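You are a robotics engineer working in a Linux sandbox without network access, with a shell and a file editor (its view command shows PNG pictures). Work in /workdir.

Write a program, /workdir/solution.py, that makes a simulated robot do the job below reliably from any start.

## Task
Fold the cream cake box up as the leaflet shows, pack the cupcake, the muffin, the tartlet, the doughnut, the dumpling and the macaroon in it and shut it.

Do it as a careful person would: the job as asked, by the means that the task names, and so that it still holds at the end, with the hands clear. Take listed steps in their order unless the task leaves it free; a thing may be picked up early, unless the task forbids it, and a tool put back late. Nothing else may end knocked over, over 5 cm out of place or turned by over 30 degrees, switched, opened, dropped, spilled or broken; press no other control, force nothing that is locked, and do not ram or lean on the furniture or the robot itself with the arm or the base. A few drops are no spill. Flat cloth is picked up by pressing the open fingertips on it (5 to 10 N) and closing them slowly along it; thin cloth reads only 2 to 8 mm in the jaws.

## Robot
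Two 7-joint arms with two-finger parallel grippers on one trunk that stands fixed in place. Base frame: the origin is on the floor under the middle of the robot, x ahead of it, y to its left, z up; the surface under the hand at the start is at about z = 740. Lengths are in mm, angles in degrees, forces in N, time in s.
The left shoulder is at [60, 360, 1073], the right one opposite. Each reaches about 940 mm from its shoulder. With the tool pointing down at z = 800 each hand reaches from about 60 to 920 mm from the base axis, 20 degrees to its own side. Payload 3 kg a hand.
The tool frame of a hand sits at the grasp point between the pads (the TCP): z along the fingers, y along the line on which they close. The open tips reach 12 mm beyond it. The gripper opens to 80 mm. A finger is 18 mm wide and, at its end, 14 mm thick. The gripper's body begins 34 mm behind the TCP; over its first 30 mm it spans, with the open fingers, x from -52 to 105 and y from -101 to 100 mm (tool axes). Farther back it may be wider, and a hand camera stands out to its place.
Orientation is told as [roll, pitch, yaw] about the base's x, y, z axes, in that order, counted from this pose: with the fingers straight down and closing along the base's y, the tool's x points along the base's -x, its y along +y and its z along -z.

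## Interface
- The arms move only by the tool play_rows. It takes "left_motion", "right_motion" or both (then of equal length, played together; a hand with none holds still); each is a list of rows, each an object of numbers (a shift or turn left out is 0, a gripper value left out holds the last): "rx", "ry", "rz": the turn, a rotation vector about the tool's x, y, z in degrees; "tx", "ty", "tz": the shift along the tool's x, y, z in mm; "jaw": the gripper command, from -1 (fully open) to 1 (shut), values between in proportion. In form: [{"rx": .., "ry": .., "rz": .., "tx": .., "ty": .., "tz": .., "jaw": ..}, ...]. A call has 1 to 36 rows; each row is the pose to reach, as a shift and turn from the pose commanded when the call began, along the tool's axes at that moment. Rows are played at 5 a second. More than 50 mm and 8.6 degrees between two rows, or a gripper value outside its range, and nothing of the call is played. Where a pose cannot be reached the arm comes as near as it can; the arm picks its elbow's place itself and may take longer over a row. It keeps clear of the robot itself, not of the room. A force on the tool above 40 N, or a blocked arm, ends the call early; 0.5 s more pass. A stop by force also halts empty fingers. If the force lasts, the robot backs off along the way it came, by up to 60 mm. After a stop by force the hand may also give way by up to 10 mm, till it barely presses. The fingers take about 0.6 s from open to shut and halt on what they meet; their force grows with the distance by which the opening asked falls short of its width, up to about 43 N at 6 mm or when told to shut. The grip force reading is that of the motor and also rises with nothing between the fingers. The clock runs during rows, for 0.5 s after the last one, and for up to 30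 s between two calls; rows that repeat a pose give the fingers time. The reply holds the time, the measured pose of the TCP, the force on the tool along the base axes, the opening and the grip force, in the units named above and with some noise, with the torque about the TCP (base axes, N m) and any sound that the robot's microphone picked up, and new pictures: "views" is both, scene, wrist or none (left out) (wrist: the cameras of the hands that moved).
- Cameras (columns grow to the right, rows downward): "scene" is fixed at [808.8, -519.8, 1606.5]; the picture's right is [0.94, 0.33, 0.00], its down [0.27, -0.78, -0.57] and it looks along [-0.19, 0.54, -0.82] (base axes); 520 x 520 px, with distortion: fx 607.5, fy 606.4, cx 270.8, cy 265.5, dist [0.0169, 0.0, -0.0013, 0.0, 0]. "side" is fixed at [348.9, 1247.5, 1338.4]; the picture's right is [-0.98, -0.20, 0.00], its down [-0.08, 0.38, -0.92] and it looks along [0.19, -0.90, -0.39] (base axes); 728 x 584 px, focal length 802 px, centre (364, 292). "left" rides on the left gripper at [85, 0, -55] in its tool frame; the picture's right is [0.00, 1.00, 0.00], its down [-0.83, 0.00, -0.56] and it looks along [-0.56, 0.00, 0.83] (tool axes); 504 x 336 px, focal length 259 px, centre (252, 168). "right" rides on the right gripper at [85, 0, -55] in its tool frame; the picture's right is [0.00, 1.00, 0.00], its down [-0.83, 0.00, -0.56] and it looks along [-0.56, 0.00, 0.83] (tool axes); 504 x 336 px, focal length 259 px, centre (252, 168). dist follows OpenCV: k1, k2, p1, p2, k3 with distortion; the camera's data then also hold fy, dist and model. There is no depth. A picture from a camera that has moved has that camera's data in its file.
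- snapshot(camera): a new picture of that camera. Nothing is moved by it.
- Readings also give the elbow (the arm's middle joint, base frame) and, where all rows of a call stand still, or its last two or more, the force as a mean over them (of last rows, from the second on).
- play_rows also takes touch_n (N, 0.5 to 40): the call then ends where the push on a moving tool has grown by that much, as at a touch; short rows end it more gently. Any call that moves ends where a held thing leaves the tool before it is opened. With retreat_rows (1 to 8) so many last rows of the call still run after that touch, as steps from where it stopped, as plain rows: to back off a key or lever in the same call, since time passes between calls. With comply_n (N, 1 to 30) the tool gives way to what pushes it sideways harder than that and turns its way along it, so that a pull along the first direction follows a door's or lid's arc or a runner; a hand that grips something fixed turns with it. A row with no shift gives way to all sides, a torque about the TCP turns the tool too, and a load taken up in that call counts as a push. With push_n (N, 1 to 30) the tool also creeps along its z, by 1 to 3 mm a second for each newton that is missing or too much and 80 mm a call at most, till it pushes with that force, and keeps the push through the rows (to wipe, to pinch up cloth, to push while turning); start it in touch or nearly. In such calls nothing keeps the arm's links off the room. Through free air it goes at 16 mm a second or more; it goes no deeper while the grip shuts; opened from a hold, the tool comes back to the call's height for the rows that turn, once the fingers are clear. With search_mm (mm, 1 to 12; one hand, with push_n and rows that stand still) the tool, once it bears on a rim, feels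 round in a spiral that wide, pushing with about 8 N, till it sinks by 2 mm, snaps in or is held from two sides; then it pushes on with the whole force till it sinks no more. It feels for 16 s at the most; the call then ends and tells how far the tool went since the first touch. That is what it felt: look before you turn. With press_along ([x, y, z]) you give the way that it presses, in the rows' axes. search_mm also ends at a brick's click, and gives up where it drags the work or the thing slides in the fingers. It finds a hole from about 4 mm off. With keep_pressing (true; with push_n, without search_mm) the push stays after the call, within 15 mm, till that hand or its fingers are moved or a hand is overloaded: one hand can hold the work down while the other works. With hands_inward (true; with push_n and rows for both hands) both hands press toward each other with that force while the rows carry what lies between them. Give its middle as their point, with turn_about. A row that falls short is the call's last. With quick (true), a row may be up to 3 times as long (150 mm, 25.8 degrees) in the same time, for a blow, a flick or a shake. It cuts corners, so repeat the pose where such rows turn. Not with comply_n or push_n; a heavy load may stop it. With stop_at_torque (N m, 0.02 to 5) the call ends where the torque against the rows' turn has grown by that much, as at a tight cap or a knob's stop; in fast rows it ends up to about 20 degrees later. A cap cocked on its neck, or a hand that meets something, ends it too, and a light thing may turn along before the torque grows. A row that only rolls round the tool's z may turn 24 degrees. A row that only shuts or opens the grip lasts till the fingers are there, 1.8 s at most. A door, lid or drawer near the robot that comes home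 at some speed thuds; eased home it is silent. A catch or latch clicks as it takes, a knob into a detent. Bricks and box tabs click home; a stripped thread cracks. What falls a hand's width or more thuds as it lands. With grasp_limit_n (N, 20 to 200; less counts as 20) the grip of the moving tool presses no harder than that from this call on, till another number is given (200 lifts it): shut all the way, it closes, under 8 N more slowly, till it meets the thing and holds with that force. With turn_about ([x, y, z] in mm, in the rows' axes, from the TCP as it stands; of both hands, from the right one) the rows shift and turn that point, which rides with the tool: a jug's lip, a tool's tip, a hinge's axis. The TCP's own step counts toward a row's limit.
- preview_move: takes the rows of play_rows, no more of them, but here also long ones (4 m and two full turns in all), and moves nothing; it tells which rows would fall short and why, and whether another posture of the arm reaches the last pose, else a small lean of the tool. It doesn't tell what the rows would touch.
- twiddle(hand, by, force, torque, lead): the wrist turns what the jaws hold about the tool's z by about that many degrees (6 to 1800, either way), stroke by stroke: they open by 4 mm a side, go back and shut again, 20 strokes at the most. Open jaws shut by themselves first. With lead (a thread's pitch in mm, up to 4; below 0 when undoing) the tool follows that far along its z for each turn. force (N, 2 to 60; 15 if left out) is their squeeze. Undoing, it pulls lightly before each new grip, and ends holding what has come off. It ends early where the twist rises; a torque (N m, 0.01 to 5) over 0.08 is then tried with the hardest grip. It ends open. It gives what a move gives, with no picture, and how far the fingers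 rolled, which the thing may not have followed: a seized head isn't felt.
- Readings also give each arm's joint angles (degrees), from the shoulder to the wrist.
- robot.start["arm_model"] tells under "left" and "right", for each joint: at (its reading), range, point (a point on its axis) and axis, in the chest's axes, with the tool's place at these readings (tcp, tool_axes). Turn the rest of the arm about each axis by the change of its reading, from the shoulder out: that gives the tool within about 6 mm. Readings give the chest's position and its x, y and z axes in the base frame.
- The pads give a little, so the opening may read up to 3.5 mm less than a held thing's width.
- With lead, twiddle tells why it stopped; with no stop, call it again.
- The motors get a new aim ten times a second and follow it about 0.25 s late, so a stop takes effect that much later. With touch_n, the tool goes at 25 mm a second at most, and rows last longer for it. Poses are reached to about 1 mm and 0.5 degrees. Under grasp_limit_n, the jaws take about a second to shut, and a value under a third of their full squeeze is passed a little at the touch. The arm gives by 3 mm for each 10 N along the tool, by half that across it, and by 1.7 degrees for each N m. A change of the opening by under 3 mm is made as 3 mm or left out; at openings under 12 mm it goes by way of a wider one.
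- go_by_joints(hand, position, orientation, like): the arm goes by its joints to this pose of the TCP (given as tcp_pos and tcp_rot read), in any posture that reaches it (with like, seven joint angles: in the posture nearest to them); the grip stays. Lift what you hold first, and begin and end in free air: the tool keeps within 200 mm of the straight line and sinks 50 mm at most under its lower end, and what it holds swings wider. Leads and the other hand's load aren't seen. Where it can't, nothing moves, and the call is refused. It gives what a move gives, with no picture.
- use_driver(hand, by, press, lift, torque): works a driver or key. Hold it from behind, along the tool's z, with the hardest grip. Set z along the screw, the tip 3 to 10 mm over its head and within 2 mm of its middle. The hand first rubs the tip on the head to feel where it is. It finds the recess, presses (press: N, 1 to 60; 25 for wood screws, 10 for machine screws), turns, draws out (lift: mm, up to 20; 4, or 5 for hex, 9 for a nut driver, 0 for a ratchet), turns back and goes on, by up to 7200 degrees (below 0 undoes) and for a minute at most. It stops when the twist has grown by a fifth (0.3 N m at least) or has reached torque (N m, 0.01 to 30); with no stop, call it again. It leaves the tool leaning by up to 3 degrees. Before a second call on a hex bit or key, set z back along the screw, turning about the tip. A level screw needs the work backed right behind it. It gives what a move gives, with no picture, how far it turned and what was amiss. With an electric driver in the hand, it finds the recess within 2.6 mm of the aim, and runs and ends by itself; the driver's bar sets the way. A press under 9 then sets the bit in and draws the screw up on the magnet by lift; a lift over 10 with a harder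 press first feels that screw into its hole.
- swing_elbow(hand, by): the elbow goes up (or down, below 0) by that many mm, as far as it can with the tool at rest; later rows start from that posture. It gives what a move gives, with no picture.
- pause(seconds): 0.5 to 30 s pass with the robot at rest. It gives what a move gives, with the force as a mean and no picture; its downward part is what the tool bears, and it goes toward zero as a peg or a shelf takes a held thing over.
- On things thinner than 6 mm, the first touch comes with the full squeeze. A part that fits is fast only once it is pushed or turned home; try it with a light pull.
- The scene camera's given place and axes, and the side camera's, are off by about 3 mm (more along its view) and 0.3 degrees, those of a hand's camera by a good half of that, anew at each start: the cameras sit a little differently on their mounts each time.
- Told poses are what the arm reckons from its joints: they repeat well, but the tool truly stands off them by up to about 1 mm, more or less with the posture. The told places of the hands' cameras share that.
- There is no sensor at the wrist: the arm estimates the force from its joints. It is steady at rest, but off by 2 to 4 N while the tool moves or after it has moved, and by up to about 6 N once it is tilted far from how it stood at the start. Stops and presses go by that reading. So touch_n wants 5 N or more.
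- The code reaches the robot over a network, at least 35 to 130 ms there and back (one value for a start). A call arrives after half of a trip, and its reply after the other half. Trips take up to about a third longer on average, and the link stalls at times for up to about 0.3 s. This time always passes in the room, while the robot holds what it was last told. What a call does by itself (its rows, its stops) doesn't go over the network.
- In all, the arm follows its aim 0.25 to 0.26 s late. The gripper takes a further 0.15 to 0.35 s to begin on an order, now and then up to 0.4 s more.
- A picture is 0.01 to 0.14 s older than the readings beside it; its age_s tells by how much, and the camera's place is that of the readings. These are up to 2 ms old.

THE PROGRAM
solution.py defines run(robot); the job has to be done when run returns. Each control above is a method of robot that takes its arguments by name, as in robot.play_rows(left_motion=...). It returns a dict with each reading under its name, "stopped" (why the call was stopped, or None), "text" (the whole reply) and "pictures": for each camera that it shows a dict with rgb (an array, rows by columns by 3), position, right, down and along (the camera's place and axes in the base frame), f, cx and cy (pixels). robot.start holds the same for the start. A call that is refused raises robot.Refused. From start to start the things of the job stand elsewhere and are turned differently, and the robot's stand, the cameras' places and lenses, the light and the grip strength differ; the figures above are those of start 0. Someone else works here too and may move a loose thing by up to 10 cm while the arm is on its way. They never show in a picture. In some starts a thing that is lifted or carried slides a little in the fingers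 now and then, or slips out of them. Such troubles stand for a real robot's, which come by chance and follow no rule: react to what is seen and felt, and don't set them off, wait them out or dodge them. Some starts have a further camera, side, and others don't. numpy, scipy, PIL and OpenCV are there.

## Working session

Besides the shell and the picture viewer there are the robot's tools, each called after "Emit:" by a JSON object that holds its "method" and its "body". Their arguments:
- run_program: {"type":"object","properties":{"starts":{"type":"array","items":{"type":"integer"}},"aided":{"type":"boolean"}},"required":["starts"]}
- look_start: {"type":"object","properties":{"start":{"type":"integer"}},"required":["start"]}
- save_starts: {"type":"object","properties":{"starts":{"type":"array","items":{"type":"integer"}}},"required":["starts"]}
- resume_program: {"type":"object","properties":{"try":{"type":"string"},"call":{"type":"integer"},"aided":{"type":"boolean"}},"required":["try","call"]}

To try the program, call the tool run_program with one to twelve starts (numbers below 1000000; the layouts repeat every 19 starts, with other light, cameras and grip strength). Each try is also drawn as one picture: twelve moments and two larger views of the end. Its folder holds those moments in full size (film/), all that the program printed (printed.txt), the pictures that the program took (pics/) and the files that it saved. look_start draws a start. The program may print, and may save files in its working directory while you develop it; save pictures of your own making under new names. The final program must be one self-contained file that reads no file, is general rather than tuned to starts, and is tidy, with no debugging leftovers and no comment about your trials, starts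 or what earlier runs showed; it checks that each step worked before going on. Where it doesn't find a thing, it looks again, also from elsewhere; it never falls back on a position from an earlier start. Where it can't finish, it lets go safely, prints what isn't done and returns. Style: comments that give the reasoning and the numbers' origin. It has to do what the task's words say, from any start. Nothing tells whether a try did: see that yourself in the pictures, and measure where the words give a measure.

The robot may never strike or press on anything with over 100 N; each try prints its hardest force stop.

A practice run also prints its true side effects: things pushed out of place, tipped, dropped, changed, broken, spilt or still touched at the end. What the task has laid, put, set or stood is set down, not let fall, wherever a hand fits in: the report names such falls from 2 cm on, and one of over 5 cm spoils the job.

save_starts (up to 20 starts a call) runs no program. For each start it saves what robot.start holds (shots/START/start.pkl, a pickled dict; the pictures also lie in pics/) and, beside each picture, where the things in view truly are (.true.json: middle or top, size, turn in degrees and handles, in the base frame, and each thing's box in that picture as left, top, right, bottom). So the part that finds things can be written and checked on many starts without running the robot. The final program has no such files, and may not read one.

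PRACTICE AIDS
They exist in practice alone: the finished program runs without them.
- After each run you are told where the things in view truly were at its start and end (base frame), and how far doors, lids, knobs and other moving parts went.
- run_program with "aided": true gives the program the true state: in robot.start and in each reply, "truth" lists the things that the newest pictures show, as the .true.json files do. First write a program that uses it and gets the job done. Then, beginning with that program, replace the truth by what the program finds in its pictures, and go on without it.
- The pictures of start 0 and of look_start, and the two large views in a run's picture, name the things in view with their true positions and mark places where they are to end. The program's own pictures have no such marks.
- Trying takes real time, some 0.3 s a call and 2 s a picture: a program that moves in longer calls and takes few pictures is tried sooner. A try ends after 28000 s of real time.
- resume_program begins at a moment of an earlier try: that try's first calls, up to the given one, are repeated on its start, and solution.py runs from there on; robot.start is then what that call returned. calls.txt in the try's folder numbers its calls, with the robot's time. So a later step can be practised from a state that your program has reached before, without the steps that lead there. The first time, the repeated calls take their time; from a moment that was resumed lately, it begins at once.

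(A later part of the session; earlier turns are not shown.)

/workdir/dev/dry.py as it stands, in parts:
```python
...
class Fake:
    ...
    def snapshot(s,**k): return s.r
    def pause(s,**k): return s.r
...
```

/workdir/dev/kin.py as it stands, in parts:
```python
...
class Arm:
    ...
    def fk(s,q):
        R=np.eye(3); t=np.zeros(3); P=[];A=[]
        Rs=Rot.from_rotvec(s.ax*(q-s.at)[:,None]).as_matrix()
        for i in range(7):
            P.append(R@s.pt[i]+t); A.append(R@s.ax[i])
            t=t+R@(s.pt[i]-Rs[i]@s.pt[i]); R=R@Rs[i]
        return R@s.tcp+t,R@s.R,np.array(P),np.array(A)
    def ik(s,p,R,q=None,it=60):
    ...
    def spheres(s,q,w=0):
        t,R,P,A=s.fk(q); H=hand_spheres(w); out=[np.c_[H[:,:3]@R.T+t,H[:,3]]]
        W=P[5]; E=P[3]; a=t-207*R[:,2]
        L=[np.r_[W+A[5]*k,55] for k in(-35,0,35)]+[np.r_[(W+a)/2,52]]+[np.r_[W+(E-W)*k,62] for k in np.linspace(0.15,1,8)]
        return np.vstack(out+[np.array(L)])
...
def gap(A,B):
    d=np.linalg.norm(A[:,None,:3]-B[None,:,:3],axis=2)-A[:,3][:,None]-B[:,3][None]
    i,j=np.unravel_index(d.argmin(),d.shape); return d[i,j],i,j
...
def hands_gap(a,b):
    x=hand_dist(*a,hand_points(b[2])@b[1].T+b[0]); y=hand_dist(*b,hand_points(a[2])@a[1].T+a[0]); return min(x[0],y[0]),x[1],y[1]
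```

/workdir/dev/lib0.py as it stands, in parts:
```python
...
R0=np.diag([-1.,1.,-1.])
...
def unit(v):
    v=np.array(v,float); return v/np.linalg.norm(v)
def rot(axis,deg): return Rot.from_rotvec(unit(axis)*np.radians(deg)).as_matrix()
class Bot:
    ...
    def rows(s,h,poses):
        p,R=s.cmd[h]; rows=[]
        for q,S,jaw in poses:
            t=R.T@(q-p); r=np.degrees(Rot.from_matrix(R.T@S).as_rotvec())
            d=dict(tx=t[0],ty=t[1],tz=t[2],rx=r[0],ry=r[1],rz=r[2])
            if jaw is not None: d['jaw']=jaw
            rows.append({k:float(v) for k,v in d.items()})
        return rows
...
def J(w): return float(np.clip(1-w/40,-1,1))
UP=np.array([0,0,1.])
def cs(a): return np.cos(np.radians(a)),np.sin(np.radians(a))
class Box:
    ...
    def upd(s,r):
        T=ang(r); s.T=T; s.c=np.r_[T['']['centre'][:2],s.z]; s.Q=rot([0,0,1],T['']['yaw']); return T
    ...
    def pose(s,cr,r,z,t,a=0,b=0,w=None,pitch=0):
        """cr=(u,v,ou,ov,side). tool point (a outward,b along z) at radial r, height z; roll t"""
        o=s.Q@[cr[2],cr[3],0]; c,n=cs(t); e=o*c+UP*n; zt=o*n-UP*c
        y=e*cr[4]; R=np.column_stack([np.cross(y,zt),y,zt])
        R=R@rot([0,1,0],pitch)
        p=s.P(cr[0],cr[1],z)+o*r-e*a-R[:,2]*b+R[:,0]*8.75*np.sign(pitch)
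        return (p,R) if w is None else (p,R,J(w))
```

Emit:
{"method": "run_program", "body": {"starts": [4], "aided": true}}

```text
start 4: the program ran to its end; ended at 48 s after 25 calls; force stops 0; side effects: order box leaflet is still touched; picture: runs/026_start4/film.png
truly, at the start (base frame, mm): cream cake box middle [584.0, 150.0, 741.0], turned 0.0 degrees; cupcake middle [466.0, -120.0, 754.0], turned 124.0 degrees; cream cake box inside top [584.0, 152.0, 743.0], turned 0.0 degrees; muffin middle [565.0, -83.0, 755.0], turned 15.0 degrees; tartlet middle [477.0, -211.0, 752.0], turned -88.0 degrees; doughnut middle [648.0, -83.0, 754.0], turned 21.0 degrees; dumpling middle [593.0, -291.0, 755.0], turned -113.0 degrees; macaroon middle [612.0, -189.0, 755.0], turned -29.0 degrees; cream cake box left side middle [463.0, 151.0, 741.0], turned to 0.0 degrees (shut 90.0, open 0.0); cream cake box back wall middle [584.0, 249.0, 741.0], turned to -0.0 degrees (shut 90.0, open 0.0); cream cake box left back ear middle [464.0, 249.0, 741.0], turned to 0.0 degrees (shut 90.0, open 0.0); cream cake box front wall middle [583.0, 52.0, 741.0], turned to -0.0 degrees (shut 90.0, open 0.0); cream cake box left front ear middle [463.0, 51.0, 741.0], turned to -0.0 degrees (shut 90.0, open 0.0); cream cake box wall top middle [583.0, 27.0, 741.0], turned to -0.0 degrees (shut 90.0, open 0.0); cream cake box right side middle [704.0, 150.0, 741.0], turned to 0.0 degrees (shut 90.0, open 0.0); cream cake box inner wall middle [583.0, 3.0, 741.0], turned to 0.0 degrees (shut 90.0, open 0.0)
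truly, at the end (base frame, mm): cream cake box middle [705.0, 176.0, 742.0], turned 7.0 degrees; cupcake middle [466.0, -120.0, 754.0], turned 124.0 degrees; cream cake box inside top [705.0, 178.0, 743.0], turned 7.0 degrees; muffin middle [565.0, -83.0, 755.0], turned 15.0 degrees; tartlet middle [477.0, -211.0, 752.0], turned -88.0 degrees; doughnut middle [648.0, -83.0, 754.0], turned 21.0 degrees; dumpling middle [593.0, -291.0, 755.0], turned -113.0 degrees; macaroon middle [612.0, -189.0, 755.0], turned -29.0 degrees; cream cake box right side middle [815.0, 190.0, 760.0], turned to 58.9 degrees (shut 90.0, open 0.0); cream cake box left side middle [586.0, 162.0, 748.0], turned to 17.5 degrees (shut 90.0, open 0.0); cream cake box right back ear middle [803.0, 286.0, 760.0], turned to -0.7 degrees (shut 90.0, open 0.0); cream cake box left front ear middle [599.0, 62.0, 748.0], turned to -0.1 degrees (shut 90.0, open 0.0); cream cake box right front ear middle [827.0, 90.0, 760.0], turned to -0.7 degrees (shut 90.0, open 0.0); cream cake box left back ear middle [575.0, 259.0, 748.0], turned to -0.0 degrees (shut 90.0, open 0.0); cream cake box back wall middle [693.0, 274.0, 741.0], turned to -0.0 degrees (shut 90.0, open 0.0); leaflet middle [951.0, 212.0, 873.0], turned -93.0 degrees
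truly, parts that move: cream cake box left side turns from 90 (shut) to 0 (open) degrees: 0 at the start, 0 to 36.3 on the way, 17.5 at the end; cream cake box back wall turns from 90 (shut) to 0 (open) degrees: -0 at the start, -0.2 to -0 on the way, -0 at the end; cream cake box left back ear turns from 90 (shut) to 0 (open) degrees: 0 at the start, 0 to 0 on the way, -0 at the end; cream cake box front wall turns from 90 (shut) to 0 (open) degrees: -0 at the start, -0 to -0 on the way, 0 at the end; cream cake box left front ear turns from 90 (shut) to 0 (open) degrees: -0 at the start, -0.1 to -0 on the way, -0.1 at the end; cream cake box wall top turns from 90 (shut) to 0 (open) degrees: -0 at the start, -0 to -0 on the way, -0 at the end; cream cake box right side turns from 90 (shut) to 0 (open) degrees: 0 at the start, 0 to 135.9 on the way, 58.9 at the end; cream cake box inner wall turns from 90 (shut) to 0 (open) degrees: 0 at the start, 0 to 0 on the way, 0 at the end
   ANG {} box [[584.0, 150.0, 741.0], 0.0, 0] seen 10
l 13.5 [105.8  26.2  15.6] e [5.2 1.8 2.9] 0.6 F [10.7, 2.1, 0.9] w 71.9
r 13.5 [-106.8  -23.7   15.4] e [-6.2  0.7  2.7] 0.8 F [-16.3, -5.9, 11.4] w 71.3
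  GAP [14.  3.  3.  4.] arms 11
l 16.3 [82.6 24.5 29.6] e [-1.2  0.1  0.4] 0.2 F [-2.7, -0.5, 0.6] w 69.6
r 16.3 [-83.8 -24.   29.6] e [-0.   0.4  0.4] 0.2 F [-1.1, -2.0, 0.5] w 70.0
   ANG {'left side': 4.3, 'right side': 9.3} box [[591.0, 155.0, 741.0], 1.0, 0] seen 10
  GAP [14.  1.  1.  0.] arms 37
l 19.0 [112.4  24.2  24.1] e [ 0.2 -0.2  0.1] 0.2 F [-2.2, -0.8, 1.8] w 69.6
r 19.0 [-112.7  -24.3   24.4] e [-0.5  0.1  0.4] 0.3 F [0.0, -1.1, 0.6] w 70.0
   ANG {'left side': 4.3, 'right side': 9.3} box [[599.0, 156.0, 741.0], 1.0, 0] seen 10
l 24.5 [105.1  25.7  15.7] e [4.5 1.3 3. ] 0.6 F [10.5, 0.3, 3.0] w 71.6
r 24.5 [-106.7  -23.9   15.1] e [-6.2  0.4  2.4] 0.6 F [-15.1, -6.9, 11.0] w 71.3
  GAP [14.  3.  3.  4.] arms 39
l 26.1 [83.2 24.8 29.1] e [-0.5  0.3 -0.1] 0.4 F [-4.2, -0.1, 2.7] w 70.0
r 26.1 [-83.8 -24.9  29.5] e [-0.1 -0.5  0.3] 0.3 F [-2.6, -2.5, 2.3] w 70.0
   ANG {'right side': 25.0, 'left side': 12.1} box [[582.0, 157.0, 741.0], 1.0, 0] seen 10
l 29.2 [111.6  24.7  24.6] e [-0.6  0.2  0.6] 0.2 F [-2.6, -0.3, -0.4] w 70.0
r 29.2 [-112.8  -24.4   24.5] e [-0.6 -0.   0.5] 0.2 F [1.6, -1.9, 0.4] w 70.0
   ANG {'right side': 25.0, 'left side': 12.1} box [[578.0, 159.0, 741.0], 0.0, 0] seen 10
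l 32.5 [160.6  24.3  15.1] e [-0.4 -0.1  0.3] 0.2 F [-1.4, 0.2, 1.9] w 0.0
r 32.5 [-161.4  -24.1   14.3] e [-0.4  0.3 -0.5] 0.1 F [-0.5, -3.1, 2.7] w 0.0
l 36.8 [114.5  25.9  46.4] e [2.5 1.5 1.6] 0.7 F [6.0, 0.4, -0.4] w 0.0
r 36.8 [-115.4  -24.6   43.6] e [-3.4 -0.2 -1.2] 0.3 F [-9.0, -2.6, -0.3] w 0.0
   ANG {'right side': 135.9, 'left side': 36.3, 'right back ear': -1.3, 'right front ear': -1.3} box [[607.0, 162.0, 748.0], 1.0, 3] seen 10
l 39.3 [89.2 24.4 37.3] e [-0.2  0.   0.5] 0.2 F [-1.5, -0.6, 0.2] w 0.0
r 39.3 [-89.4 -24.2  36.8] e [0.  0.2 0. ] 0.2 F [-0.1, -1.2, 0.3] w 0.0
   ANG {'left side': 17.5, 'right side': 74.3, 'right back ear': -0.7, 'right front ear': -0.7} box [[671.0, 175.0, 742.0], 5.0, 0] seen 10
l 48.2 [137.8  24.6  49.1] e [-0.2  0.2  0.3] 0.1 F [-2.2, 0.5, 1.2] w 0.0
r 48.2 [-138.2  -24.5   48.8] e [-0.2 -0.1  0. ] 0.4 F [1.8, -1.3, -0.2] w 0.0
   ANG {'right side': 58.9, 'left side': 17.5, 'right back ear': -0.7, 'right front ear': -0.7} box [[705.0, 176.0, 742.0], 7.0, 0] seen 9
```

```bash
cd /workdir
cat > dev/e6.py <<'EOF'
class Exp:
    def __init__(s,robot):
        s.r=robot; s.b=Bot(robot); s.X=Box(robot.snapshot(camera='scene')); s.b.loc=s.X.loc
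    def look(s,c='left'): return s.X.upd(s.r.snapshot(camera=c))
    def go(s,h,way,v=False,**k): s.b.verbose=v; return s.b.go(**{h:way},**k)
    def ori(s,yaw,lean=0,to=0): return s.X.Q@rot([-cs(to)[1],cs(to)[0],0],lean)@rot(UP,yaw)@R0
    def up(s,h,z=110):
        p,R=s.b.cmd[h]; s.go(h,[(np.r_[p[:2],max(p[2],s.X.z+z)],R)])
    def hold(s,h,u,v,R,w=60,dz=10):
        low=min((R@[x,y,12])[2] for x in(-8.75,8.75) for y in(-w/2-14,w/2+14))
        P=lambda z:(s.X.P(u,v,z-low),R,J(w))
        s.up(h,80); s.go(h,[P(70),P(6),P(6)],step=30); s.go(h,[P(3-dz)],True,step=2)
    def side(s,h,cr,name,pitch=0,L=42,W=70):
        X=s.X
        def pad(r,z,t=None,w=W):
            if t is None: t=min(18,np.degrees(np.arcsin((z-2.5)/(W+14 if z>2.5 else W))))
            return X.pose(cr,r,z,t,w/2 if w else -14,12,w,pitch)
        def G(*way,**k): return s.go(h,[pad(*w) for w in way],**k)
        def arc(a,ov,dz): c,n=cs(a); return L*c-ov,max(L*n-dz,-1.5)
        s.up(h,80); G((L+6,70,-2))
        for k in range(3):
            G((L+6,6,-2),(L+6,6,-2),step=25)
            G((L+6,-2,-2.3),(L-6,-2.5,-2.3),step=1.5,v=True)
            G(*[arc(a,o,2.5) for a,o in ((6,8),(14,10),(24,10),(34,9),(42,7))],v=True); s.look(h)
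            G((L-2,22),(L+8,16),step=6); T=s.look(h)
            if T[name]['now']>12: break
        G((L+8,35,0),*[(L+8,35,0,0)]*3,(L+6,1,0,0),step=15)
        def face(a): c,n=cs(a); return (L-10)*c+1.5*n,1.3+(L-10)*n-1.5*c
        G(*[arc(a,o,11)+(0,0) for a,o in ((17,5),(30,5),(40,4),(50,3),(60,2),(70,1),(80,1),(90,1))],*[face(a)+(0,0) for a in (100,110,120,130,140)],step=8,v=True); s.look(h)
        s.r.pause(seconds=5)
        G(*[face(a)+(0,0) for a in (120,100)],(20,35,0,0),step=12); s.look(h)
def run(robot):
    E=Exp(robot)
    E.hold('left',120,0,E.ori(0,15,0))
    E.side('right',(-99,-20,-1,0,1),'left side',-8)
    E.up('left')
    E.hold('right',-72,-10,E.ori(0,10,180))
    E.side('left',(99,20,1,0,1),'right side',-8)
EOF
cat dev/kin.py dev/lib0.py dev/e6.py > solution.py; python dev/dry.py 4
```

```text
  GAP [-9.  4.  2.  4.] arms -2
  GAP [-3.  4.  2.  0.] arms 1
  GAP [-9.  4.  2.  4.] arms -2
  GAP [-3.  4.  2.  0.] arms 1
  GAP [-9.  4.  2.  4.] arms -2
  GAP [-3.  4.  2.  0.] arms 1
  GAP [13.  4.  2. 14.] arms 23
  GAP [-4.  2.  3.  4.] arms -21
  GAP [3. 2. 3. 0.] arms -17
  GAP [-4.  2.  3.  4.] arms -20
  GAP [3. 2. 3. 0.] arms -16
  GAP [-4.  2.  3.  4.] arms -19
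  GAP [3. 2. 3. 0.] arms -16
```

```bash
cd /workdir && python - <<'EOF'
s=open('dev/e6.py').read()
s=s[:s.index('def run')]
open('dev/exp.py','w').write(s)
open('dev/e6.py','w').write('''def run(robot):
    E=Exp(robot)
    E.hold('left',125,22,E.ori(0,20,0))
    E.side('right',(-99,-25,-1,0,1),'left side',0)
    E.up('left')
    E.hold('right',-78,-28,E.ori(0,20,180))
    E.side('left',(99,28,1,0,1),'right side',-5)
''')
EOF
cat > dev/mk.sh <<'EOF'
cat dev/kin.py dev/lib0.py dev/exp.py dev/$1.py > solution.py
EOF
sh dev/mk.sh e6; python dev/dry.py 4
```

```text
  GAP [11.  4.  2.  4.] arms -2
  GAP [13.  4.  2.  0.] arms 2
  GAP [11.  4.  2.  4.] arms -2
  GAP [13.  4.  2.  0.] arms 2
  GAP [11.  4.  2.  4.] arms -2
  GAP [13.  4.  2.  0.] arms 2
```

```bash
cd /workdir && sed -i "s/'left side',0)/'left side',-4)/" dev/e6.py && sh dev/mk.sh e6
```

```text
(no output)
```

Emit:
{"method": "run_program", "body": {"starts": [4], "aided": true}}

```text
start 4: the program ran to its end; ended at 84 s after 48 calls; force stops 3, the hardest at 61 N; side effects: order box is still touched; picture: runs/027_start4/film.png
truly, at the start (base frame, mm): cream cake box middle [584.0, 150.0, 741.0], turned 0.0 degrees; cupcake middle [466.0, -120.0, 754.0], turned 124.0 degrees; cream cake box inside top [584.0, 152.0, 743.0], turned 0.0 degrees; muffin middle [565.0, -83.0, 755.0], turned 15.0 degrees; tartlet middle [477.0, -211.0, 752.0], turned -88.0 degrees; doughnut middle [648.0, -83.0, 754.0], turned 21.0 degrees; dumpling middle [593.0, -291.0, 755.0], turned -113.0 degrees; macaroon middle [612.0, -189.0, 755.0], turned -29.0 degrees; cream cake box left side middle [463.0, 151.0, 741.0], turned to 0.0 degrees (shut 90.0, open 0.0); cream cake box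 back wall middle [584.0, 249.0, 741.0], turned to -0.0 degrees (shut 90.0, open 0.0); cream cake box left back ear middle [464.0, 249.0, 741.0], turned to 0.0 degrees (shut 90.0, open 0.0); cream cake box front wall middle [583.0, 52.0, 741.0], turned to -0.0 degrees (shut 90.0, open 0.0); cream cake box left front ear middle [463.0, 51.0, 741.0], turned to -0.0 degrees (shut 90.0, open 0.0); cream cake box wall top middle [583.0, 27.0, 741.0], turned to -0.0 degrees (shut 90.0, open 0.0); cream cake box right side middle [704.0, 150.0, 741.0], turned to 0.0 degrees (shut 90.0, open 0.0); cream cake box inner wall middle [583.0, 3.0, 741.0], turned to 0.0 degrees (shut 90.0, open 0.0)
truly, at the end (base frame, mm): cream cake box middle [609.0, 154.0, 741.0], turned 3.0 degrees; cupcake middle [466.0, -120.0, 754.0], turned 124.0 degrees; cream cake box inside top [608.0, 156.0, 743.0], turned 3.0 degrees; muffin middle [565.0, -83.0, 755.0], turned 15.0 degrees; tartlet middle [477.0, -211.0, 752.0], turned -88.0 degrees; doughnut middle [648.0, -83.0, 754.0], turned 21.0 degrees; dumpling middle [593.0, -291.0, 755.0], turned -113.0 degrees; macaroon middle [612.0, -189.0, 755.0], turned -29.0 degrees; cream cake box right side middle [712.0, 159.0, 763.0], turned to 77.8 degrees (shut 90.0, open 0.0); cream cake box left side middle [488.0, 148.0, 742.0], turned to 0.1 degrees (shut 90.0, open 0.0); cream cake box left front ear middle [493.0, 48.0, 742.0], turned to 0.0 degrees (shut 90.0, open 0.0); cream cake box right back ear middle [707.0, 256.0, 762.0], turned to -0.1 degrees (shut 90.0, open 0.0); cream cake box front wall middle [613.0, 56.0, 742.0], turned to 0.0 degrees (shut 90.0, open 0.0); cream cake box wall top middle [614.0, 31.0, 742.0], turned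 to 0.0 degrees (shut 90.0, open 0.0); cream cake box right front ear middle [717.0, 59.0, 762.0], turned to -0.1 degrees (shut 90.0, open 0.0); cream cake box left back ear middle [484.0, 246.0, 742.0], turned to 0.0 degrees (shut 90.0, open 0.0)
truly, parts that move: cream cake box left side turns from 90 (shut) to 0 (open) degrees: 0 at the start, 0 to 0.6 on the way, 0.1 at the end; cream cake box back wall turns from 90 (shut) to 0 (open) degrees: -0 at the start, -0 to -0 on the way, 0 at the end; cream cake box left back ear turns from 90 (shut) to 0 (open) degrees: 0 at the start, 0 to 0 on the way, 0 at the end; cream cake box front wall turns from 90 (shut) to 0 (open) degrees: -0 at the start, -0 to -0 on the way, 0 at the end; cream cake box left front ear turns from 90 (shut) to 0 (open) degrees: -0 at the start, -0 to -0 on the way, 0 at the end; cream cake box wall top turns from 90 (shut) to 0 (open) degrees: -0 at the start, -0 to -0 on the way, 0 at the end; cream cake box right side turns from 90 (shut) to 0 (open) degrees: 0 at the start, 0 to 134.1 on the way, 77.8 at the end; cream cake box inner wall turns from 90 (shut) to 0 (open) degrees: 0 at the start, 0 to 0 on the way, 0 at the end
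row 15 (right hand): the force on the tool passed its limit at 53 N (the readings are from after th
r 24.7 [-111.   -16.    16.9] e [0. 0. 0.] 0.0 F [0.5, -3.3, 3.9] w 79.9
  GAP [10.  4.  2.  4.] arms 7
  TXT ['right hand out of reach, approached as far as the arm can: row 5 (row 5: the arm would meet the other arm; short by 5.0 mm and 5.0 degrees)']
r 26.3 [-88.7 -16.7  24.4] e [-2.6  0.4 -3.7] 5.3 F [-2.4, -2.2, -0.2] w 70.0
   ANG {} box [[596.0, 151.0, 741.0], 0.0, 0] seen 10
  GAP [10.  4.  2.  0.] arms 10
   ANG {} box [[596.0, 151.0, 741.0], 0.0, 0] seen 10
  TXT ['stopped in row 15 (right hand): the force on the tool passed its limit at 44 N (the readings are from after the stop); the commanded pose is now the measured one']
STOP stopped in row 15 (right hand): the force on the tool passed its limit at 44 N (the readings are from after th
r 32.7 [-110.3  -14.6   17.1] e [0. 0. 0.] 0.0 F [-0.8, -7.2, 5.7] w 79.9
  GAP [9. 4. 2. 3.] arms 4
  TXT ['right hand out of reach, approached as far as the arm can: row 4 (row 4: the arm would meet the other arm; short by 3.0 mm and 3.0 degrees)']
r 34.1 [-89.9 -18.2  22.7] e [-3.8 -1.1 -5.4] 7.2 F [-1.5, -2.2, -1.7] w 69.6
   ANG {'left side': 0.6} box [[604.0, 150.0, 741.0], 2.0, 0] seen 10
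  GAP [10.  4.  2.  0.] arms 8
   ANG {'left side': 0.6} box [[602.0, 150.0, 741.0], 1.0, 0] seen 10
  TXT ['stopped in row 11 (right hand): the force on the tool passed its limit at 61 N (the readings are from after the stop); the commanded pose is now the measured one']
STOP stopped in row 11 (right hand): the force on the tool passed its limit at 61 N (the readings are from after th
  GAP [13.  4.  2. 14.] arms 26
r 42.2 [-91.1 -16.8  35. ] e [-1.7  0.3 -0.6] 0.3 F [-0.6, -1.2, 0.8] w 0.0
   ANG {} box [[610.0, 150.0, 741.0], 2.0, 0] seen 10
  GAP [14.  4.  2.  0.] arms 26
   ANG {} box [[610.0, 150.0, 741.0], 2.0, 0] seen 10
  SHORT left [3.6 0.5 9.9]
r 57.7 [-78.4 -26.5  16.9] e [-0.4  1.5  9.6] 0.2 F [-0.8, -5.5, 20.5] w 59.4
l 66.8 [104.7  22.3  14.8] e [4.1 2.1 3.2] 0.6 F [11.1, 0.4, 1.0] w 71.9
l 69.0 [90.4 23.3 30.8] e [4.2 3.1 2.6] 0.5 F [7.1, 4.1, 1.1] w 71.6
   ANG {'right side': 40.7} box [[607.0, 153.0, 741.0], 3.0, 0] seen 10
   ANG {'right side': 15.7} box [[609.0, 153.0, 741.0], 3.0, 0] seen 10
l 77.1 [90.6 21.2 37.5] e [1.1 0.9 1.8] 0.2 F [3.6, 0.5, 0.3] w 0.0
   ANG {'right side': 134.1} box [[608.0, 154.0, 741.0], 3.0, 0] seen 10
   ANG {'right side': 77.8} box [[609.0, 154.0, 741.0], 3.0, 0] seen 10
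```

```bash
cd /workdir && head -5 runs/027_start4/printed.txt
cat > dev/t.py <<'EOF'
exec(open('dev/kin.py').read()); exec(open('dev/lib0.py').read())
from scipy.optimize import least_squares
st=pickle.load(open('shots/4/start.pkl','rb'))
A={h:Arm(st,h) for h in('left','right')}
D=[('right',(478,138,756),90,(-22,-4.3,8.4),(-9.2,1.2,1.4)),('right',(434,145,753),0,(-20.6,-3.6,7.7),(-8,-.1,1.8)),('right',(434,150,753),0,(-18.8,-3.4,7),(-8.4,1,0.6)),
('right',(530,122,757),0,(-.3,-3,19.5),(-.4,1.5,9.6)),('right',(505,110,757),90,(-2.9,-2.7,16.2),(.5,.5,7.8)),
('left',(688,165,759),90,(21.5,0,0),(7.6,4.2,4.2)),('left',(734,157,755),0,(21.7,1.5,-.6),(7.6,2.1,4.0)),('left',(690,152,755),-90,(17.5,1.3,-.6),(6.3,2.3,3.1)),
('left',(470,150,754),-90,(-5.9,4.3,20.3),(.5,-.3,8.4)),('left',(475,150,754),-90,(-6.7,1.3,23),(-.2,-.6,9.3))]
Js=[]
for h,p,y,F,e in D:
    q=None
    for k in (0.5,1): q,_=A[h].ik(np.array(p,float),rot(UP,y*k)@R0,q)
    t,S,P,Ax=A[h].fk(q); Js.append(np.vstack([np.cross(Ax,t-P).T/1000,Ax.T]))
def r1(x): return np.concatenate([Jm[:3]@np.diag(1/(x[0]*np.array([600,600,600,600,250,150,50])))@Jm[:3].T@d[3]*1000-d[4] for Jm,d in zip(Js,D)])
def r2(x): return np.concatenate([Jm[:3]@np.linalg.inv(x[0]*np.diag([40,30,50,25,35,25,10])+x[1]*Jm.T@np.diag([750]*3+[15]*3)@Jm)@Jm[:3].T@d[3]*1000-d[4] for Jm,d in zip(Js,D)])
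def r3(x): return np.concatenate([Jm[:3]@np.diag(1/(np.array([x[0]]*2+[x[1]]*2+[x[2]]*3)*600))@Jm[:3].T@d[3]*1000-d[4] for Jm,d in zip(Js,D)])
for r,n in((r1,1),(r2,2),(r3,3)):
    s=least_squares(r,np.ones(n)); print(s.x,np.sqrt((s.fun**2).mean())); print(np.round(s.fun.reshape(-1,3).T,1))
EOF
python dev/t.py
```

```text
   ANG {} box [[584.0, 150.0, 741.0], 0.0, 0] seen 10
l 6.3 [126.1  22.1  16.8] e [1.1 0.1 9.5] 0.1 F [-7.6, 2.8, 20.6] w 60.1
r 16.6 [-104.6  -16.3   14.2] e [-4.1  0.8  2.7] 0.6 F [-11.3, -6.8, 9.5] w 70.6
  GAP [11.  4.  2.  4.] arms 9
  TXT ['right hand out of reach, approached as far as the arm can: row 5 (row 5: the arm would meet the other arm; short by 6.0 mm and 6.0 degrees)']
[2.63168488] 2.5195973702748917
[[ 1.  -0.   1.   4.5  1.4 -0.4 -0.6 -0.5  1.3  2.3]
 [ 1.9  2.7  1.4  1.3  2.  -2.6  0.7 -0.1 -0.1 -1.1]
 [-3.  -3.3 -2.  -2.7 -3.3  1.7  1.8  1.2 -6.3 -6.5]]
[4.11150253 2.02868229] 1.1563789489650713
[[-0.8 -1.7 -0.4  2.5 -0.1  1.   0.6  0.8 -0.7 -0.1]
 [-0.2  1.  -0.2 -0.8  0.3 -3.2  0.1 -0.5  1.1 -0.2]
 [-0.1 -0.5  0.6 -0.7 -1.  -1.3 -1.3 -1.  -2.1 -1.9]]
[1.71429212 7.19992304 0.48823611] 2.438259593865845
[[ 1.9  1.   2.   5.1  2.1 -0.9 -0.8 -0.9  1.9  3. ]
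 [ 1.8  2.6  1.3  1.1  1.6 -2.7  0.7 -0.2 -0.1 -1. ]
 [-3.2 -3.3 -2.  -0.9 -2.3  1.8  2.2  1.6 -5.3 -5.4]]
```

```bash
cd /workdir && python - <<'EOF'
s=open('dev/exp.py').read()
s=s.replace("""        s.up(h,80); G((L+6,70,-2))""","""        s.up(h,80); G((L+6,70,-2))
        cp=0.4*unit((X.P(cr[0],cr[1],0)-s.b.arm[h].pt[0])*[1,1,0])@X.Q@[cr[2],cr[3],0]""")
s=s.replace("G((L+6,-2,-2.3),(L-6,-2.5,-2.3),step=1.5,v=True)","G((L+4,-1,-2.3),(L,-1,-2.3),(L-7,-1-6*cp,-2.3),step=1.5,v=True)")
s=s.replace("""G(*[arc(a,o,2.5) for a,o in ((6,8),(14,10),(24,10),(34,9),(42,7))],v=True); s.look(h)""","""way=[pad(*arc(a,o,0.5)) for a,o in ((6,9),(14,11),(24,11),(34,10),(42,8))]
            s.go(h,[(p-UP*6*cp,R) for p,R,j in way],True); s.look(h)""")
s=s.replace("            if T[name]['now']>12: break\n","            if T[name]['now']>12: break\n        else: raise SystemExit\n")
open('dev/exp.py','w').write(s)
open('dev/e6.py','w').write('''def run(robot):
    E=Exp(robot)
    E.hold('left',95,25,E.ori(-90,15,90))
    E.side('right',(-99,-25,-1,0,1),'left side',-10)
    E.up('left')
    E.hold('right',-78,-28,E.ori(0,20,180))
    E.side('left',(99,28,1,0,1),'right side',-5)
''')
EOF
sh dev/mk.sh e6; python dev/dry.py 4
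```

```text
  GAP [13.  2.  1.  4.] arms 5
  GAP [13.  2.  1.  0.] arms 9
  GAP [13.  2.  1.  4.] arms 5
  GAP [13.  2.  1.  0.] arms 9
  GAP [13.  2.  1.  4.] arms 5
  GAP [13.  2.  1.  0.] arms 9
```

Emit:
{"method": "run_program", "body": {"starts": [4], "aided": true}}

```text
start 4: the program crashed; ended at 14 s after 9 calls; force stops 0; side effects: order box is still touched; order box right side is still touched; picture: runs/028_start4/film.png
truly, at the start (base frame, mm): cream cake box middle [584.0, 150.0, 741.0], turned 0.0 degrees; cupcake middle [466.0, -120.0, 754.0], turned 124.0 degrees; cream cake box inside top [584.0, 152.0, 743.0], turned 0.0 degrees; muffin middle [565.0, -83.0, 755.0], turned 15.0 degrees; tartlet middle [477.0, -211.0, 752.0], turned -88.0 degrees; doughnut middle [648.0, -83.0, 754.0], turned 21.0 degrees; dumpling middle [593.0, -291.0, 755.0], turned -113.0 degrees; macaroon middle [612.0, -189.0, 755.0], turned -29.0 degrees; cream cake box left side middle [463.0, 151.0, 741.0], turned to 0.0 degrees (shut 90.0, open 0.0); cream cake box back wall middle [584.0, 249.0, 741.0], turned to -0.0 degrees (shut 90.0, open 0.0); cream cake box left back ear middle [464.0, 249.0, 741.0], turned to 0.0 degrees (shut 90.0, open 0.0); cream cake box front wall middle [583.0, 52.0, 741.0], turned to -0.0 degrees (shut 90.0, open 0.0); cream cake box left front ear middle [463.0, 51.0, 741.0], turned to -0.0 degrees (shut 90.0, open 0.0); cream cake box wall top middle [583.0, 27.0, 741.0], turned to -0.0 degrees (shut 90.0, open 0.0); cream cake box right side middle [704.0, 150.0, 741.0], turned to 0.0 degrees (shut 90.0, open 0.0); cream cake box inner wall middle [583.0, 3.0, 741.0], turned to 0.0 degrees (shut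 90.0, open 0.0)
truly, at the end (base frame, mm): cream cake box middle [585.0, 150.0, 741.0], turned 0.0 degrees; cupcake middle [466.0, -120.0, 754.0], turned 124.0 degrees; cream cake box inside top [585.0, 152.0, 743.0], turned 0.0 degrees; muffin middle [565.0, -83.0, 755.0], turned 15.0 degrees; tartlet middle [477.0, -211.0, 752.0], turned -88.0 degrees; doughnut middle [648.0, -83.0, 754.0], turned 21.0 degrees; dumpling middle [593.0, -291.0, 755.0], turned -113.0 degrees; macaroon middle [612.0, -189.0, 755.0], turned -29.0 degrees; cream cake box right side middle [705.0, 150.0, 741.0], turned to -0.0 degrees (shut 90.0, open 0.0); cream cake box right back ear middle [706.0, 247.0, 742.0], turned to 0.0 degrees (shut 90.0, open 0.0); cream cake box left side middle [464.0, 151.0, 742.0], turned to 0.0 degrees (shut 90.0, open 0.0); cream cake box left front ear middle [464.0, 51.0, 742.0], turned to 0.0 degrees (shut 90.0, open 0.0); cream cake box back wall middle [585.0, 249.0, 741.0], turned to 0.0 degrees (shut 90.0, open 0.0); cream cake box right front ear middle [704.0, 49.0, 742.0], turned to 0.0 degrees (shut 90.0, open 0.0); cream cake box front wall middle [584.0, 52.0, 742.0], turned to 0.0 degrees (shut 90.0, open 0.0); cream cake box wall top middle [584.0, 27.0, 742.0], turned to -0.0 degrees (shut 90.0, open 0.0)
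truly, parts that move: cream cake box left side turns from 90 (shut) to 0 (open) degrees: 0 at the start, 0 to 0 on the way, 0 at the end; cream cake box back wall turns from 90 (shut) to 0 (open) degrees: -0 at the start, -0 to -0 on the way, 0 at the end; cream cake box left back ear turns from 90 (shut) to 0 (open) degrees: 0 at the start, 0 to 0 on the way, 0 at the end; cream cake box front wall turns from 90 (shut) to 0 (open) degrees: -0 at the start, -0 to -0 on the way, 0 at the end; cream cake box left front ear turns from 90 (shut) to 0 (open) degrees: -0 at the start, -0 to -0 on the way, 0 at the end; cream cake box wall top turns from 90 (shut) to 0 (open) degrees: -0 at the start, -0 to -0 on the way, -0 at the end; cream cake box right side turns from 90 (shut) to 0 (open) degrees: 0 at the start, 0 to 0 on the way, -0 at the end; cream cake box inner wall turns from 90 (shut) to 0 (open) degrees: 0 at the start, 0 to 0 on the way, 0 at the end
   ANG {} box [[584.0, 150.0, 741.0], 0.0, 0] seen 10
l 6.7 [95.6 24.7 16.7] e [ 0.6 -0.3  9.8] 0.1 F [-6.3, -0.9, 19.5] w 60.1
  TXT ['right hand out of reach, approached as far as the arm can: row 12 (row 12: the arm would meet the other arm; short by 27.0 mm and 5.0 degrees)']
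  SHORT right [ -1.2 -23.4  14.6]
  TXT ['right hand out of reach, approached as far as the arm can: row 1 (row 1: the arm would meet the other arm; short by 19.0 mm and 1.0 degrees)']
  SHORT right [ -0.4 -23.3  76.8]
  TXT ['right hand out of reach, approached as far as the arm can: row 3 (row 3: the arm would meet the other arm; short by 4.0 mm and 0.0 degrees)']
  SHORT right [ -1.6 -14.5  51.9]
Traceback (most recent call last):
  File "solution.py", line 200, in run
    E.side('right',(-99,-25,-1,0,1),'left side',-10)
    ~~~~~~^^^^^^^^^^^^^^^^^^^^^^^^^^^^^^^^^^^^^^^^^^
  File "solution.py", line 186, in side
    G((L+4,-1,-2.3),(L,-1,-2.3),(L-7,-1-6*cp,-2.3),step=1.5,v=True)
    ~^^^^^^^^^^^^^^^^^^^^^^^^^^^^^^^^^^^^^^^^^^^^^^^^^^^^^^^^^^^^^^
  File "solution.py", line 180, in G
    def G(*way,**k): return s.go(h,[pad(*w) for w in way],**k)
                            ~~~~^^^^^^^^^^^^^^^^^^^^^^^^^^^^^^
  File "solution.py", line 167, in go
    def go(s,h,way,v=False,**k): s.b.verbose=v; return s.b.go(**{h:way},**k)
                                                       ~~~~~~^^^^^^^^^^^^^^^
  File "solution.py", line 119, in go
    s.last=s.r.play_rows(**a,**kw)
           ~~~~~~~~~~~~~^^^^^^^^^^
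Refused: row 1 steps farther than a row can; nothing moved
```

```bash
cd /workdir && cat > dev/e7.py <<'EOF'
import re,time
def run(robot):
    b=Bot(robot); rng=np.random.default_rng(0); out=[]
    c=np.array([540,60,850.])
    for RL in (rot([1,0,0],-35)@rot(UP,-90)@R0, rot([0,1,0],20)@R0, rot([1,0,0],-35)@rot(UP,80)@R0):
        b.go(left=[(c,RL)]); b.go(right=[(np.array([420,-220,850.]),rot(UP,45)@R0)])
        for k in range(16):
            to=rng.uniform(200,290); R=rot([-cs(to)[1],cs(to)[0],0],rng.uniform(0,40))@rot(UP,rng.uniform(-60,200))@R0
            a=rng.uniform(170,310); d=np.r_[cs(a),0]; e=c+[0,0,rng.uniform(-30,30)]
            P=[(e+np.array([-100,-330,0]),rot(UP,45)@R0,None),(e+np.array([-100,-330,0]),R,None),(e+d*340,R,None)]+[(e+d*x,R,None) for x in np.arange(290,30,-8)]
            t=time.time(); r=robot.preview_move(right_motion=b.rows('right',P))
            out.append((dict(b.last,pictures=None),P,r['text']))
            if k==0: print(time.time()-t,r.keys(),r['text'][:600])
    pickle.dump(out,open('prev.pkl','wb'))
EOF
sh dev/mk.sh e7
```

```text
(no output)
```

Emit:
{"method": "run_program", "body": {"starts": [4], "aided": true}}

```text
start 4: the program ran to its end; ended at 15 s after 54 calls; force stops 0; side effects: none; picture: runs/029_start4/film.png
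truly, at the start (base frame, mm): cream cake box middle [584.0, 150.0, 741.0], turned 0.0 degrees; cupcake middle [466.0, -120.0, 754.0], turned 124.0 degrees; cream cake box inside top [584.0, 152.0, 743.0], turned 0.0 degrees; muffin middle [565.0, -83.0, 755.0], turned 15.0 degrees; tartlet middle [477.0, -211.0, 752.0], turned -88.0 degrees; doughnut middle [648.0, -83.0, 754.0], turned 21.0 degrees; dumpling middle [593.0, -291.0, 755.0], turned -113.0 degrees; macaroon middle [612.0, -189.0, 755.0], turned -29.0 degrees; cream cake box left side middle [463.0, 151.0, 741.0], turned to 0.0 degrees (shut 90.0, open 0.0); cream cake box back wall middle [584.0, 249.0, 741.0], turned to -0.0 degrees (shut 90.0, open 0.0); cream cake box left back ear middle [464.0, 249.0, 741.0], turned to 0.0 degrees (shut 90.0, open 0.0); cream cake box front wall middle [583.0, 52.0, 741.0], turned to -0.0 degrees (shut 90.0, open 0.0); cream cake box left front ear middle [463.0, 51.0, 741.0], turned to -0.0 degrees (shut 90.0, open 0.0); cream cake box wall top middle [583.0, 27.0, 741.0], turned to -0.0 degrees (shut 90.0, open 0.0); cream cake box right side middle [704.0, 150.0, 741.0], turned to 0.0 degrees (shut 90.0, open 0.0); cream cake box inner wall middle [583.0, 3.0, 741.0], turned to 0.0 degrees (shut 90.0, open 0.0)
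truly, at the end (base frame, mm): cream cake box middle [584.0, 150.0, 741.0], turned 0.0 degrees; cupcake middle [466.0, -120.0, 754.0], turned 124.0 degrees; cream cake box inside top [584.0, 152.0, 743.0], turned 0.0 degrees; muffin middle [565.0, -83.0, 755.0], turned 15.0 degrees; tartlet middle [477.0, -211.0, 752.0], turned -88.0 degrees; doughnut middle [648.0, -83.0, 754.0], turned 21.0 degrees; dumpling middle [593.0, -291.0, 755.0], turned -113.0 degrees; macaroon middle [612.0, -189.0, 755.0], turned -29.0 degrees; cream cake box front wall middle [583.0, 52.0, 741.0], turned to -0.0 degrees (shut 90.0, open 0.0); cream cake box wall top middle [583.0, 27.0, 741.0], turned to -0.0 degrees (shut 90.0, open 0.0); cream cake box inner wall middle [583.0, 3.0, 741.0], turned to 0.0 degrees (shut 90.0, open 0.0); cream cake box left front ear middle [463.0, 51.0, 741.0], turned to -0.0 degrees (shut 90.0, open 0.0); cream cake box left side middle [463.0, 151.0, 741.0], turned to 0.0 degrees (shut 90.0, open 0.0); cream cake box right front ear middle [704.0, 49.0, 741.0], turned to -0.0 degrees (shut 90.0, open 0.0); cream cake box right side middle [704.0, 150.0, 741.0], turned to 0.0 degrees (shut 90.0, open 0.0); cream cake box back wall middle [584.0, 249.0, 741.0], turned to -0.0 degrees (shut 90.0, open 0.0)
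truly, parts that move: cream cake box left side turns from 90 (shut) to 0 (open) degrees: 0 at the start, 0 to 0 on the way, 0 at the end; cream cake box back wall turns from 90 (shut) to 0 (open) degrees: -0 at the start, -0 to -0 on the way, -0 at the end; cream cake box left back ear turns from 90 (shut) to 0 (open) degrees: 0 at the start, 0 to 0 on the way, 0 at the end; cream cake box front wall turns from 90 (shut) to 0 (open) degrees: -0 at the start, -0 to -0 on the way, -0 at the end; cream cake box left front ear turns from 90 (shut) to 0 (open) degrees: -0 at the start, -0 to -0 on the way, -0 at the end; cream cake box wall top turns from 90 (shut) to 0 (open) degrees: -0 at the start, -0 to -0 on the way, -0 at the end; cream cake box right side turns from 90 (shut) to 0 (open) degrees: 0 at the start, 0 to 0 on the way, 0 at the end; cream cake box inner wall turns from 90 (shut) to 0 (open) degrees: 0 at the start, 0 to 0 on the way, 0 at the end
l 3.2 [540.2  59.9 850.1] e [ 0.2 -0.1  0.1] 0.3 F [-1.9, -1.0, 1.4] w 79.9
r 5.0 [ 419.7 -219.5  849.6] e [-0.3  0.5 -0.4] 0.2 F [0.9, -2.2, 2.6] w 79.9
0.7209775447845459 dict_keys(['stopped', 'text', 'right hand would fall short', 'truth', 'pictures']) right hand would fall short: row 20, 21, 22, 23, 24, 25, 26, 27, 28, 29, 30, 31, 32, 33, 34, 35, 36 (row 20: the arm would meet the other arm; short by 9.0 mm and 0.0 degrees; no clear posture reaches the last pose from here; it does with the tool turned by [15.0, -1.0, 0.0] degrees about the base axes)
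l 9.3 [539.7  60.3 850.1] e [-0.3  0.3  0.1] 0.2 F [-1.5, 0.3, 0.6] w 79.9
r 10.1 [ 419.6 -219.7  849.7] e [-0.4  0.3 -0.3] 0.1 F [-0.1, -2.0, 0.4] w 79.9
0.7821073532104492 dict_keys(['stopped', 'text', 'right hand would fall short', 'truth', 'pictures']) right hand would fall short: row 33, 34, 35, 36 (row 33: the arm would meet the other arm; short by 6.0 mm and 0.0 degrees; no clear posture reaches the last pose from here; it does with the tool turned by [15.0, -3.0, -1.0] degrees about the base axes)
l 13.8 [540.1  60.3 849.6] e [ 0.1  0.3 -0.4] 0.4 F [-1.5, -0.7, 0.3] w 79.9
r 14.5 [ 419.5 -219.7  849.7] e [-0.5  0.3 -0.3] 0.1 F [0.9, -1.6, 1.1] w 79.9
0.47239208221435547 dict_keys(['stopped', 'text', 'every row is in reach', 'truth', 'pictures']) every row is in reach
```

```bash
cd /workdir && cat > dev/t.py <<'EOF'
exec(open('dev/kin.py').read()); exec(open('dev/lib0.py').read())
import re
st=pickle.load(open('shots/4/start.pkl','rb'))
A={h:Arm(st,h) for h in('left','right')}
res=[]
for last,P,txt in pickle.load(open('runs/029_start4/prev.pkl','rb')):
    m=re.search(r'\(row (\d+): (.*?); short by ([\d.]+)',txt)
    n=int(m[1]) if m else 37
    ql=np.radians(last['left_joint angles']); q=np.radians(last['right_joint angles']); G=[]
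    for p,R,_ in P[:n]:
        q,e=A['right'].ik(p,R,q); G.append(q)
    o=[]
    for q in G[-2:]:
        hl=A['left'].fk(ql)[:2]+(80,); hr=A['right'].fk(q)[:2]+(80,)
        SL,SR=A['left'].spheres(ql,80),A['right'].spheres(q,80)
        nc=[i for i in range(len(SL)) if i not in(34,35,36)]
        o+=[np.round(hands_gap(hl,hr)),np.round(gap(SL[nc],SR[nc]))]
    print(n,m and (m[2][-12:],m[3]),*o)
    res.append((ql,G,n,m and m[2],m and float(m[3])))
pickle.dump(res,open('dev/prev.pkl','wb'))
EOF
python dev/t.py
```

```text
20 ('he other arm', '9.0') [-15.   2.   2.] [-13.  36.  30.] [-19.   2.   2.] [-20.  36.  30.]
37 None [-8.  3.  1.] [-2. 33. 12.] [-11.   3.   1.] [-6. 33. 12.]
21 ('he other arm', '11.0') [4. 1. 4.] [ 1. 46. 40.] [2. 1. 4.] [-2. 46. 40.]
3 ("robot's body", '72.0') [293.  10.   3.] [295.   0.  33.] [195.   2.   2.] [210.   6.   0.]
33 ('he other arm', '6.0') [-5.  3.  3.] [ 2. 33. 33.] [-12.   3.   3.] [-5. 33. 33.]
37 None [-8.  1.  1.] [-1. 15.  1.] [-13.   0.   2.] [-9. 15.  1.]
37 None [-27.   0.   1.] [-24.  33.  27.] [-29.   0.   1.] [-28.  33.  24.]
37 None [-27.   0.   1.] [-38.  22.   6.] [-28.   0.   1.] [-42.  22.   6.]
36 ('he other arm', '6.0') [-14.   0.   3.] [-13.  12.  33.] [-17.   0.   0.] [-17.  12.  33.]
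26 ('he other arm', '4.0') [-20.   1.   2.] [-12.  12.   6.] [-24.   0.   2.] [-12.  33.   6.]
27 ('he other arm', '5.0') [-22.   2.   0.] [-26.   8.  10.] [-25.   2.   1.] [-34.   8.  10.]
37 None [-26.   0.   1.] [-43.  16.   7.] [-25.   0.   1.] [-44.  15.   9.]
35 ('he other arm', '4.0') [-26.   1.   1.] [-30.  33.  28.] [-26.   0.   1.] [-32.  21.  30.]
34 ('he other arm', '6.0') [-23.   1.   1.] [-34.   9.   6.] [-25.   1.   1.] [-42.  13.   7.]
37 None [-3.  1.  1.] [ 7. 33. 24.] [-5.  1.  1.] [ 3. 33. 24.]
37 None [-29.   0.   1.] [-35.  33.   9.] [-29.   0.   1.] [-34.  16.   6.]
33 ('he other arm', '6.0') [-26.   1.   0.] [-43.   6.  18.] [-29.   1.   0.] [-43.  13.  33.]
3 ('he shoulder)', '24.0') [179.   2.   2.] [198.   6.   6.] [145.   4.   4.] [203.  50.  44.]
33 ('he other arm', '8.0') [-24.   1.   0.] [-33.   8.  18.] [-25.   1.   1.] [-41.   8.  18.]
24 ('he other arm', '7.0') [-25.   1.   1.] [-31.  14.   6.] [-26.   1.   1.] [-37.  14.   6.]
28 ('he other arm', '7.0') [-26.   1.   0.] [-42.   6.  33.] [-29.   1.   0.] [-37.  36.  37.]
26 ('he other arm', '5.0') [-14.   4.   4.] [32. 46. 40.] [-11.   4.   4.] [25. 42. 39.]
22 ('he other arm', '8.0') [12.  4.  0.] [-22.  47.  41.] [5. 4. 0.] [-27.  47.  41.]
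37 None [-29.   0.   0.] [-47.   9.  25.] [-30.   0.   0.] [-50.  14.  29.]
30 ('he other arm', '4.0') [-19.   2.   2.] [12.  6. 18.] [-20.   2.   2.] [ 8.  6. 18.]
37 None [-22.   4.   1.] [ 3. 15. 33.] [-24.   4.   1.] [-4. 15. 33.]
33 ('he other arm', '8.0') [-26.   0.   1.] [-35.  15.   6.] [-27.   0.   1.] [-37.  18.   6.]
36 ('he other arm', '8.0') [-28.   1.   0.] [-48.   9.  15.] [-29.   0.   0.] [-46.  11.  14.]
31 ('he other arm', '7.0') [-23.   1.   1.] [31. 42. 40.] [-22.   2.   1.] [24. 42. 40.]
22 ('he other arm', '6.0') [-0.  4.  2.] [39. 42. 40.] [-6.  4.  2.] [31. 42. 40.]
27 ('he other arm', '10.0') [-24.   1.   1.] [-38.   9.  30.] [-26.   0.   1.] [-42.  12.  30.]
37 None [-30.   0.   0.] [-45.  10.  26.] [-31.   0.   0.] [-48.  12.  25.]
37 None [-26.   0.   0.] [ 5. 12. 33.] [-29.   0.   0.] [ 0. 15. 33.]
36 ('he other arm', '9.0') [-30.   0.   6.] [-38.  13.   6.] [-26.   0.   6.] [-42.  17.   6.]
37 None [-22.   1.   3.] [-24.  27.   3.] [-23.   1.   3.] [-24.  27.   3.]
37 None [-16.   4.   1.] [-12.  15.   1.] [-20.   0.   1.] [-17.  15.   1.]
37 None [-30.   0.   0.] [-27.  17.  30.] [-31.   0.   0.] [-33.  14.  30.]
37 None [-29.   0.   0.] [-34.  22.   6.] [-30.   0.   0.] [-40.  23.   6.]
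36 ('he other arm', '3.0') [-21.   5.   1.] [-61.  42.  43.] [-23.   0.   1.] [-63.  42.  42.]
33 ('he other arm', '5.0') [-20.   2.   1.] [-27.   6.   6.] [-20.   2.   1.] [-33.   6.   6.]
31 ('he other arm', '3.0') [-26.   0.   1.] [-15.  18.   6.] [-28.   0.   1.] [-18.  18.   6.]
36 ('he shoulder)', '6.0') [-23.   5.   1.] [ 3. 15.  3.] [-24.   0.   1.] [-4. 15.  3.]
37 None [-32.   1.   6.] [-27.  12.  30.] [-34.   1.   6.] [-34.  12.  30.]
37 None [-12.   4.   0.] [ 8. 42. 44.] [-16.   4.   0.] [ 3. 42. 44.]
24 ('he other arm', '6.0') [-21.   1.   2.] [-26.  32.  30.] [-24.   1.   2.] [-26.  32.  30.]
37 None [-28.   0.   1.] [-27.  15.  30.] [-27.   0.   1.] [-32.  16.  30.]
37 None [-23.   4.   6.] [ 7. 15. 33.] [-26.   4.   6.] [-0. 15. 33.]
34 ('he other arm', '9.0') [-31.   0.   0.] [-10.  17.   6.] [-30.   0.   0.] [-16.  17.   6.]
```

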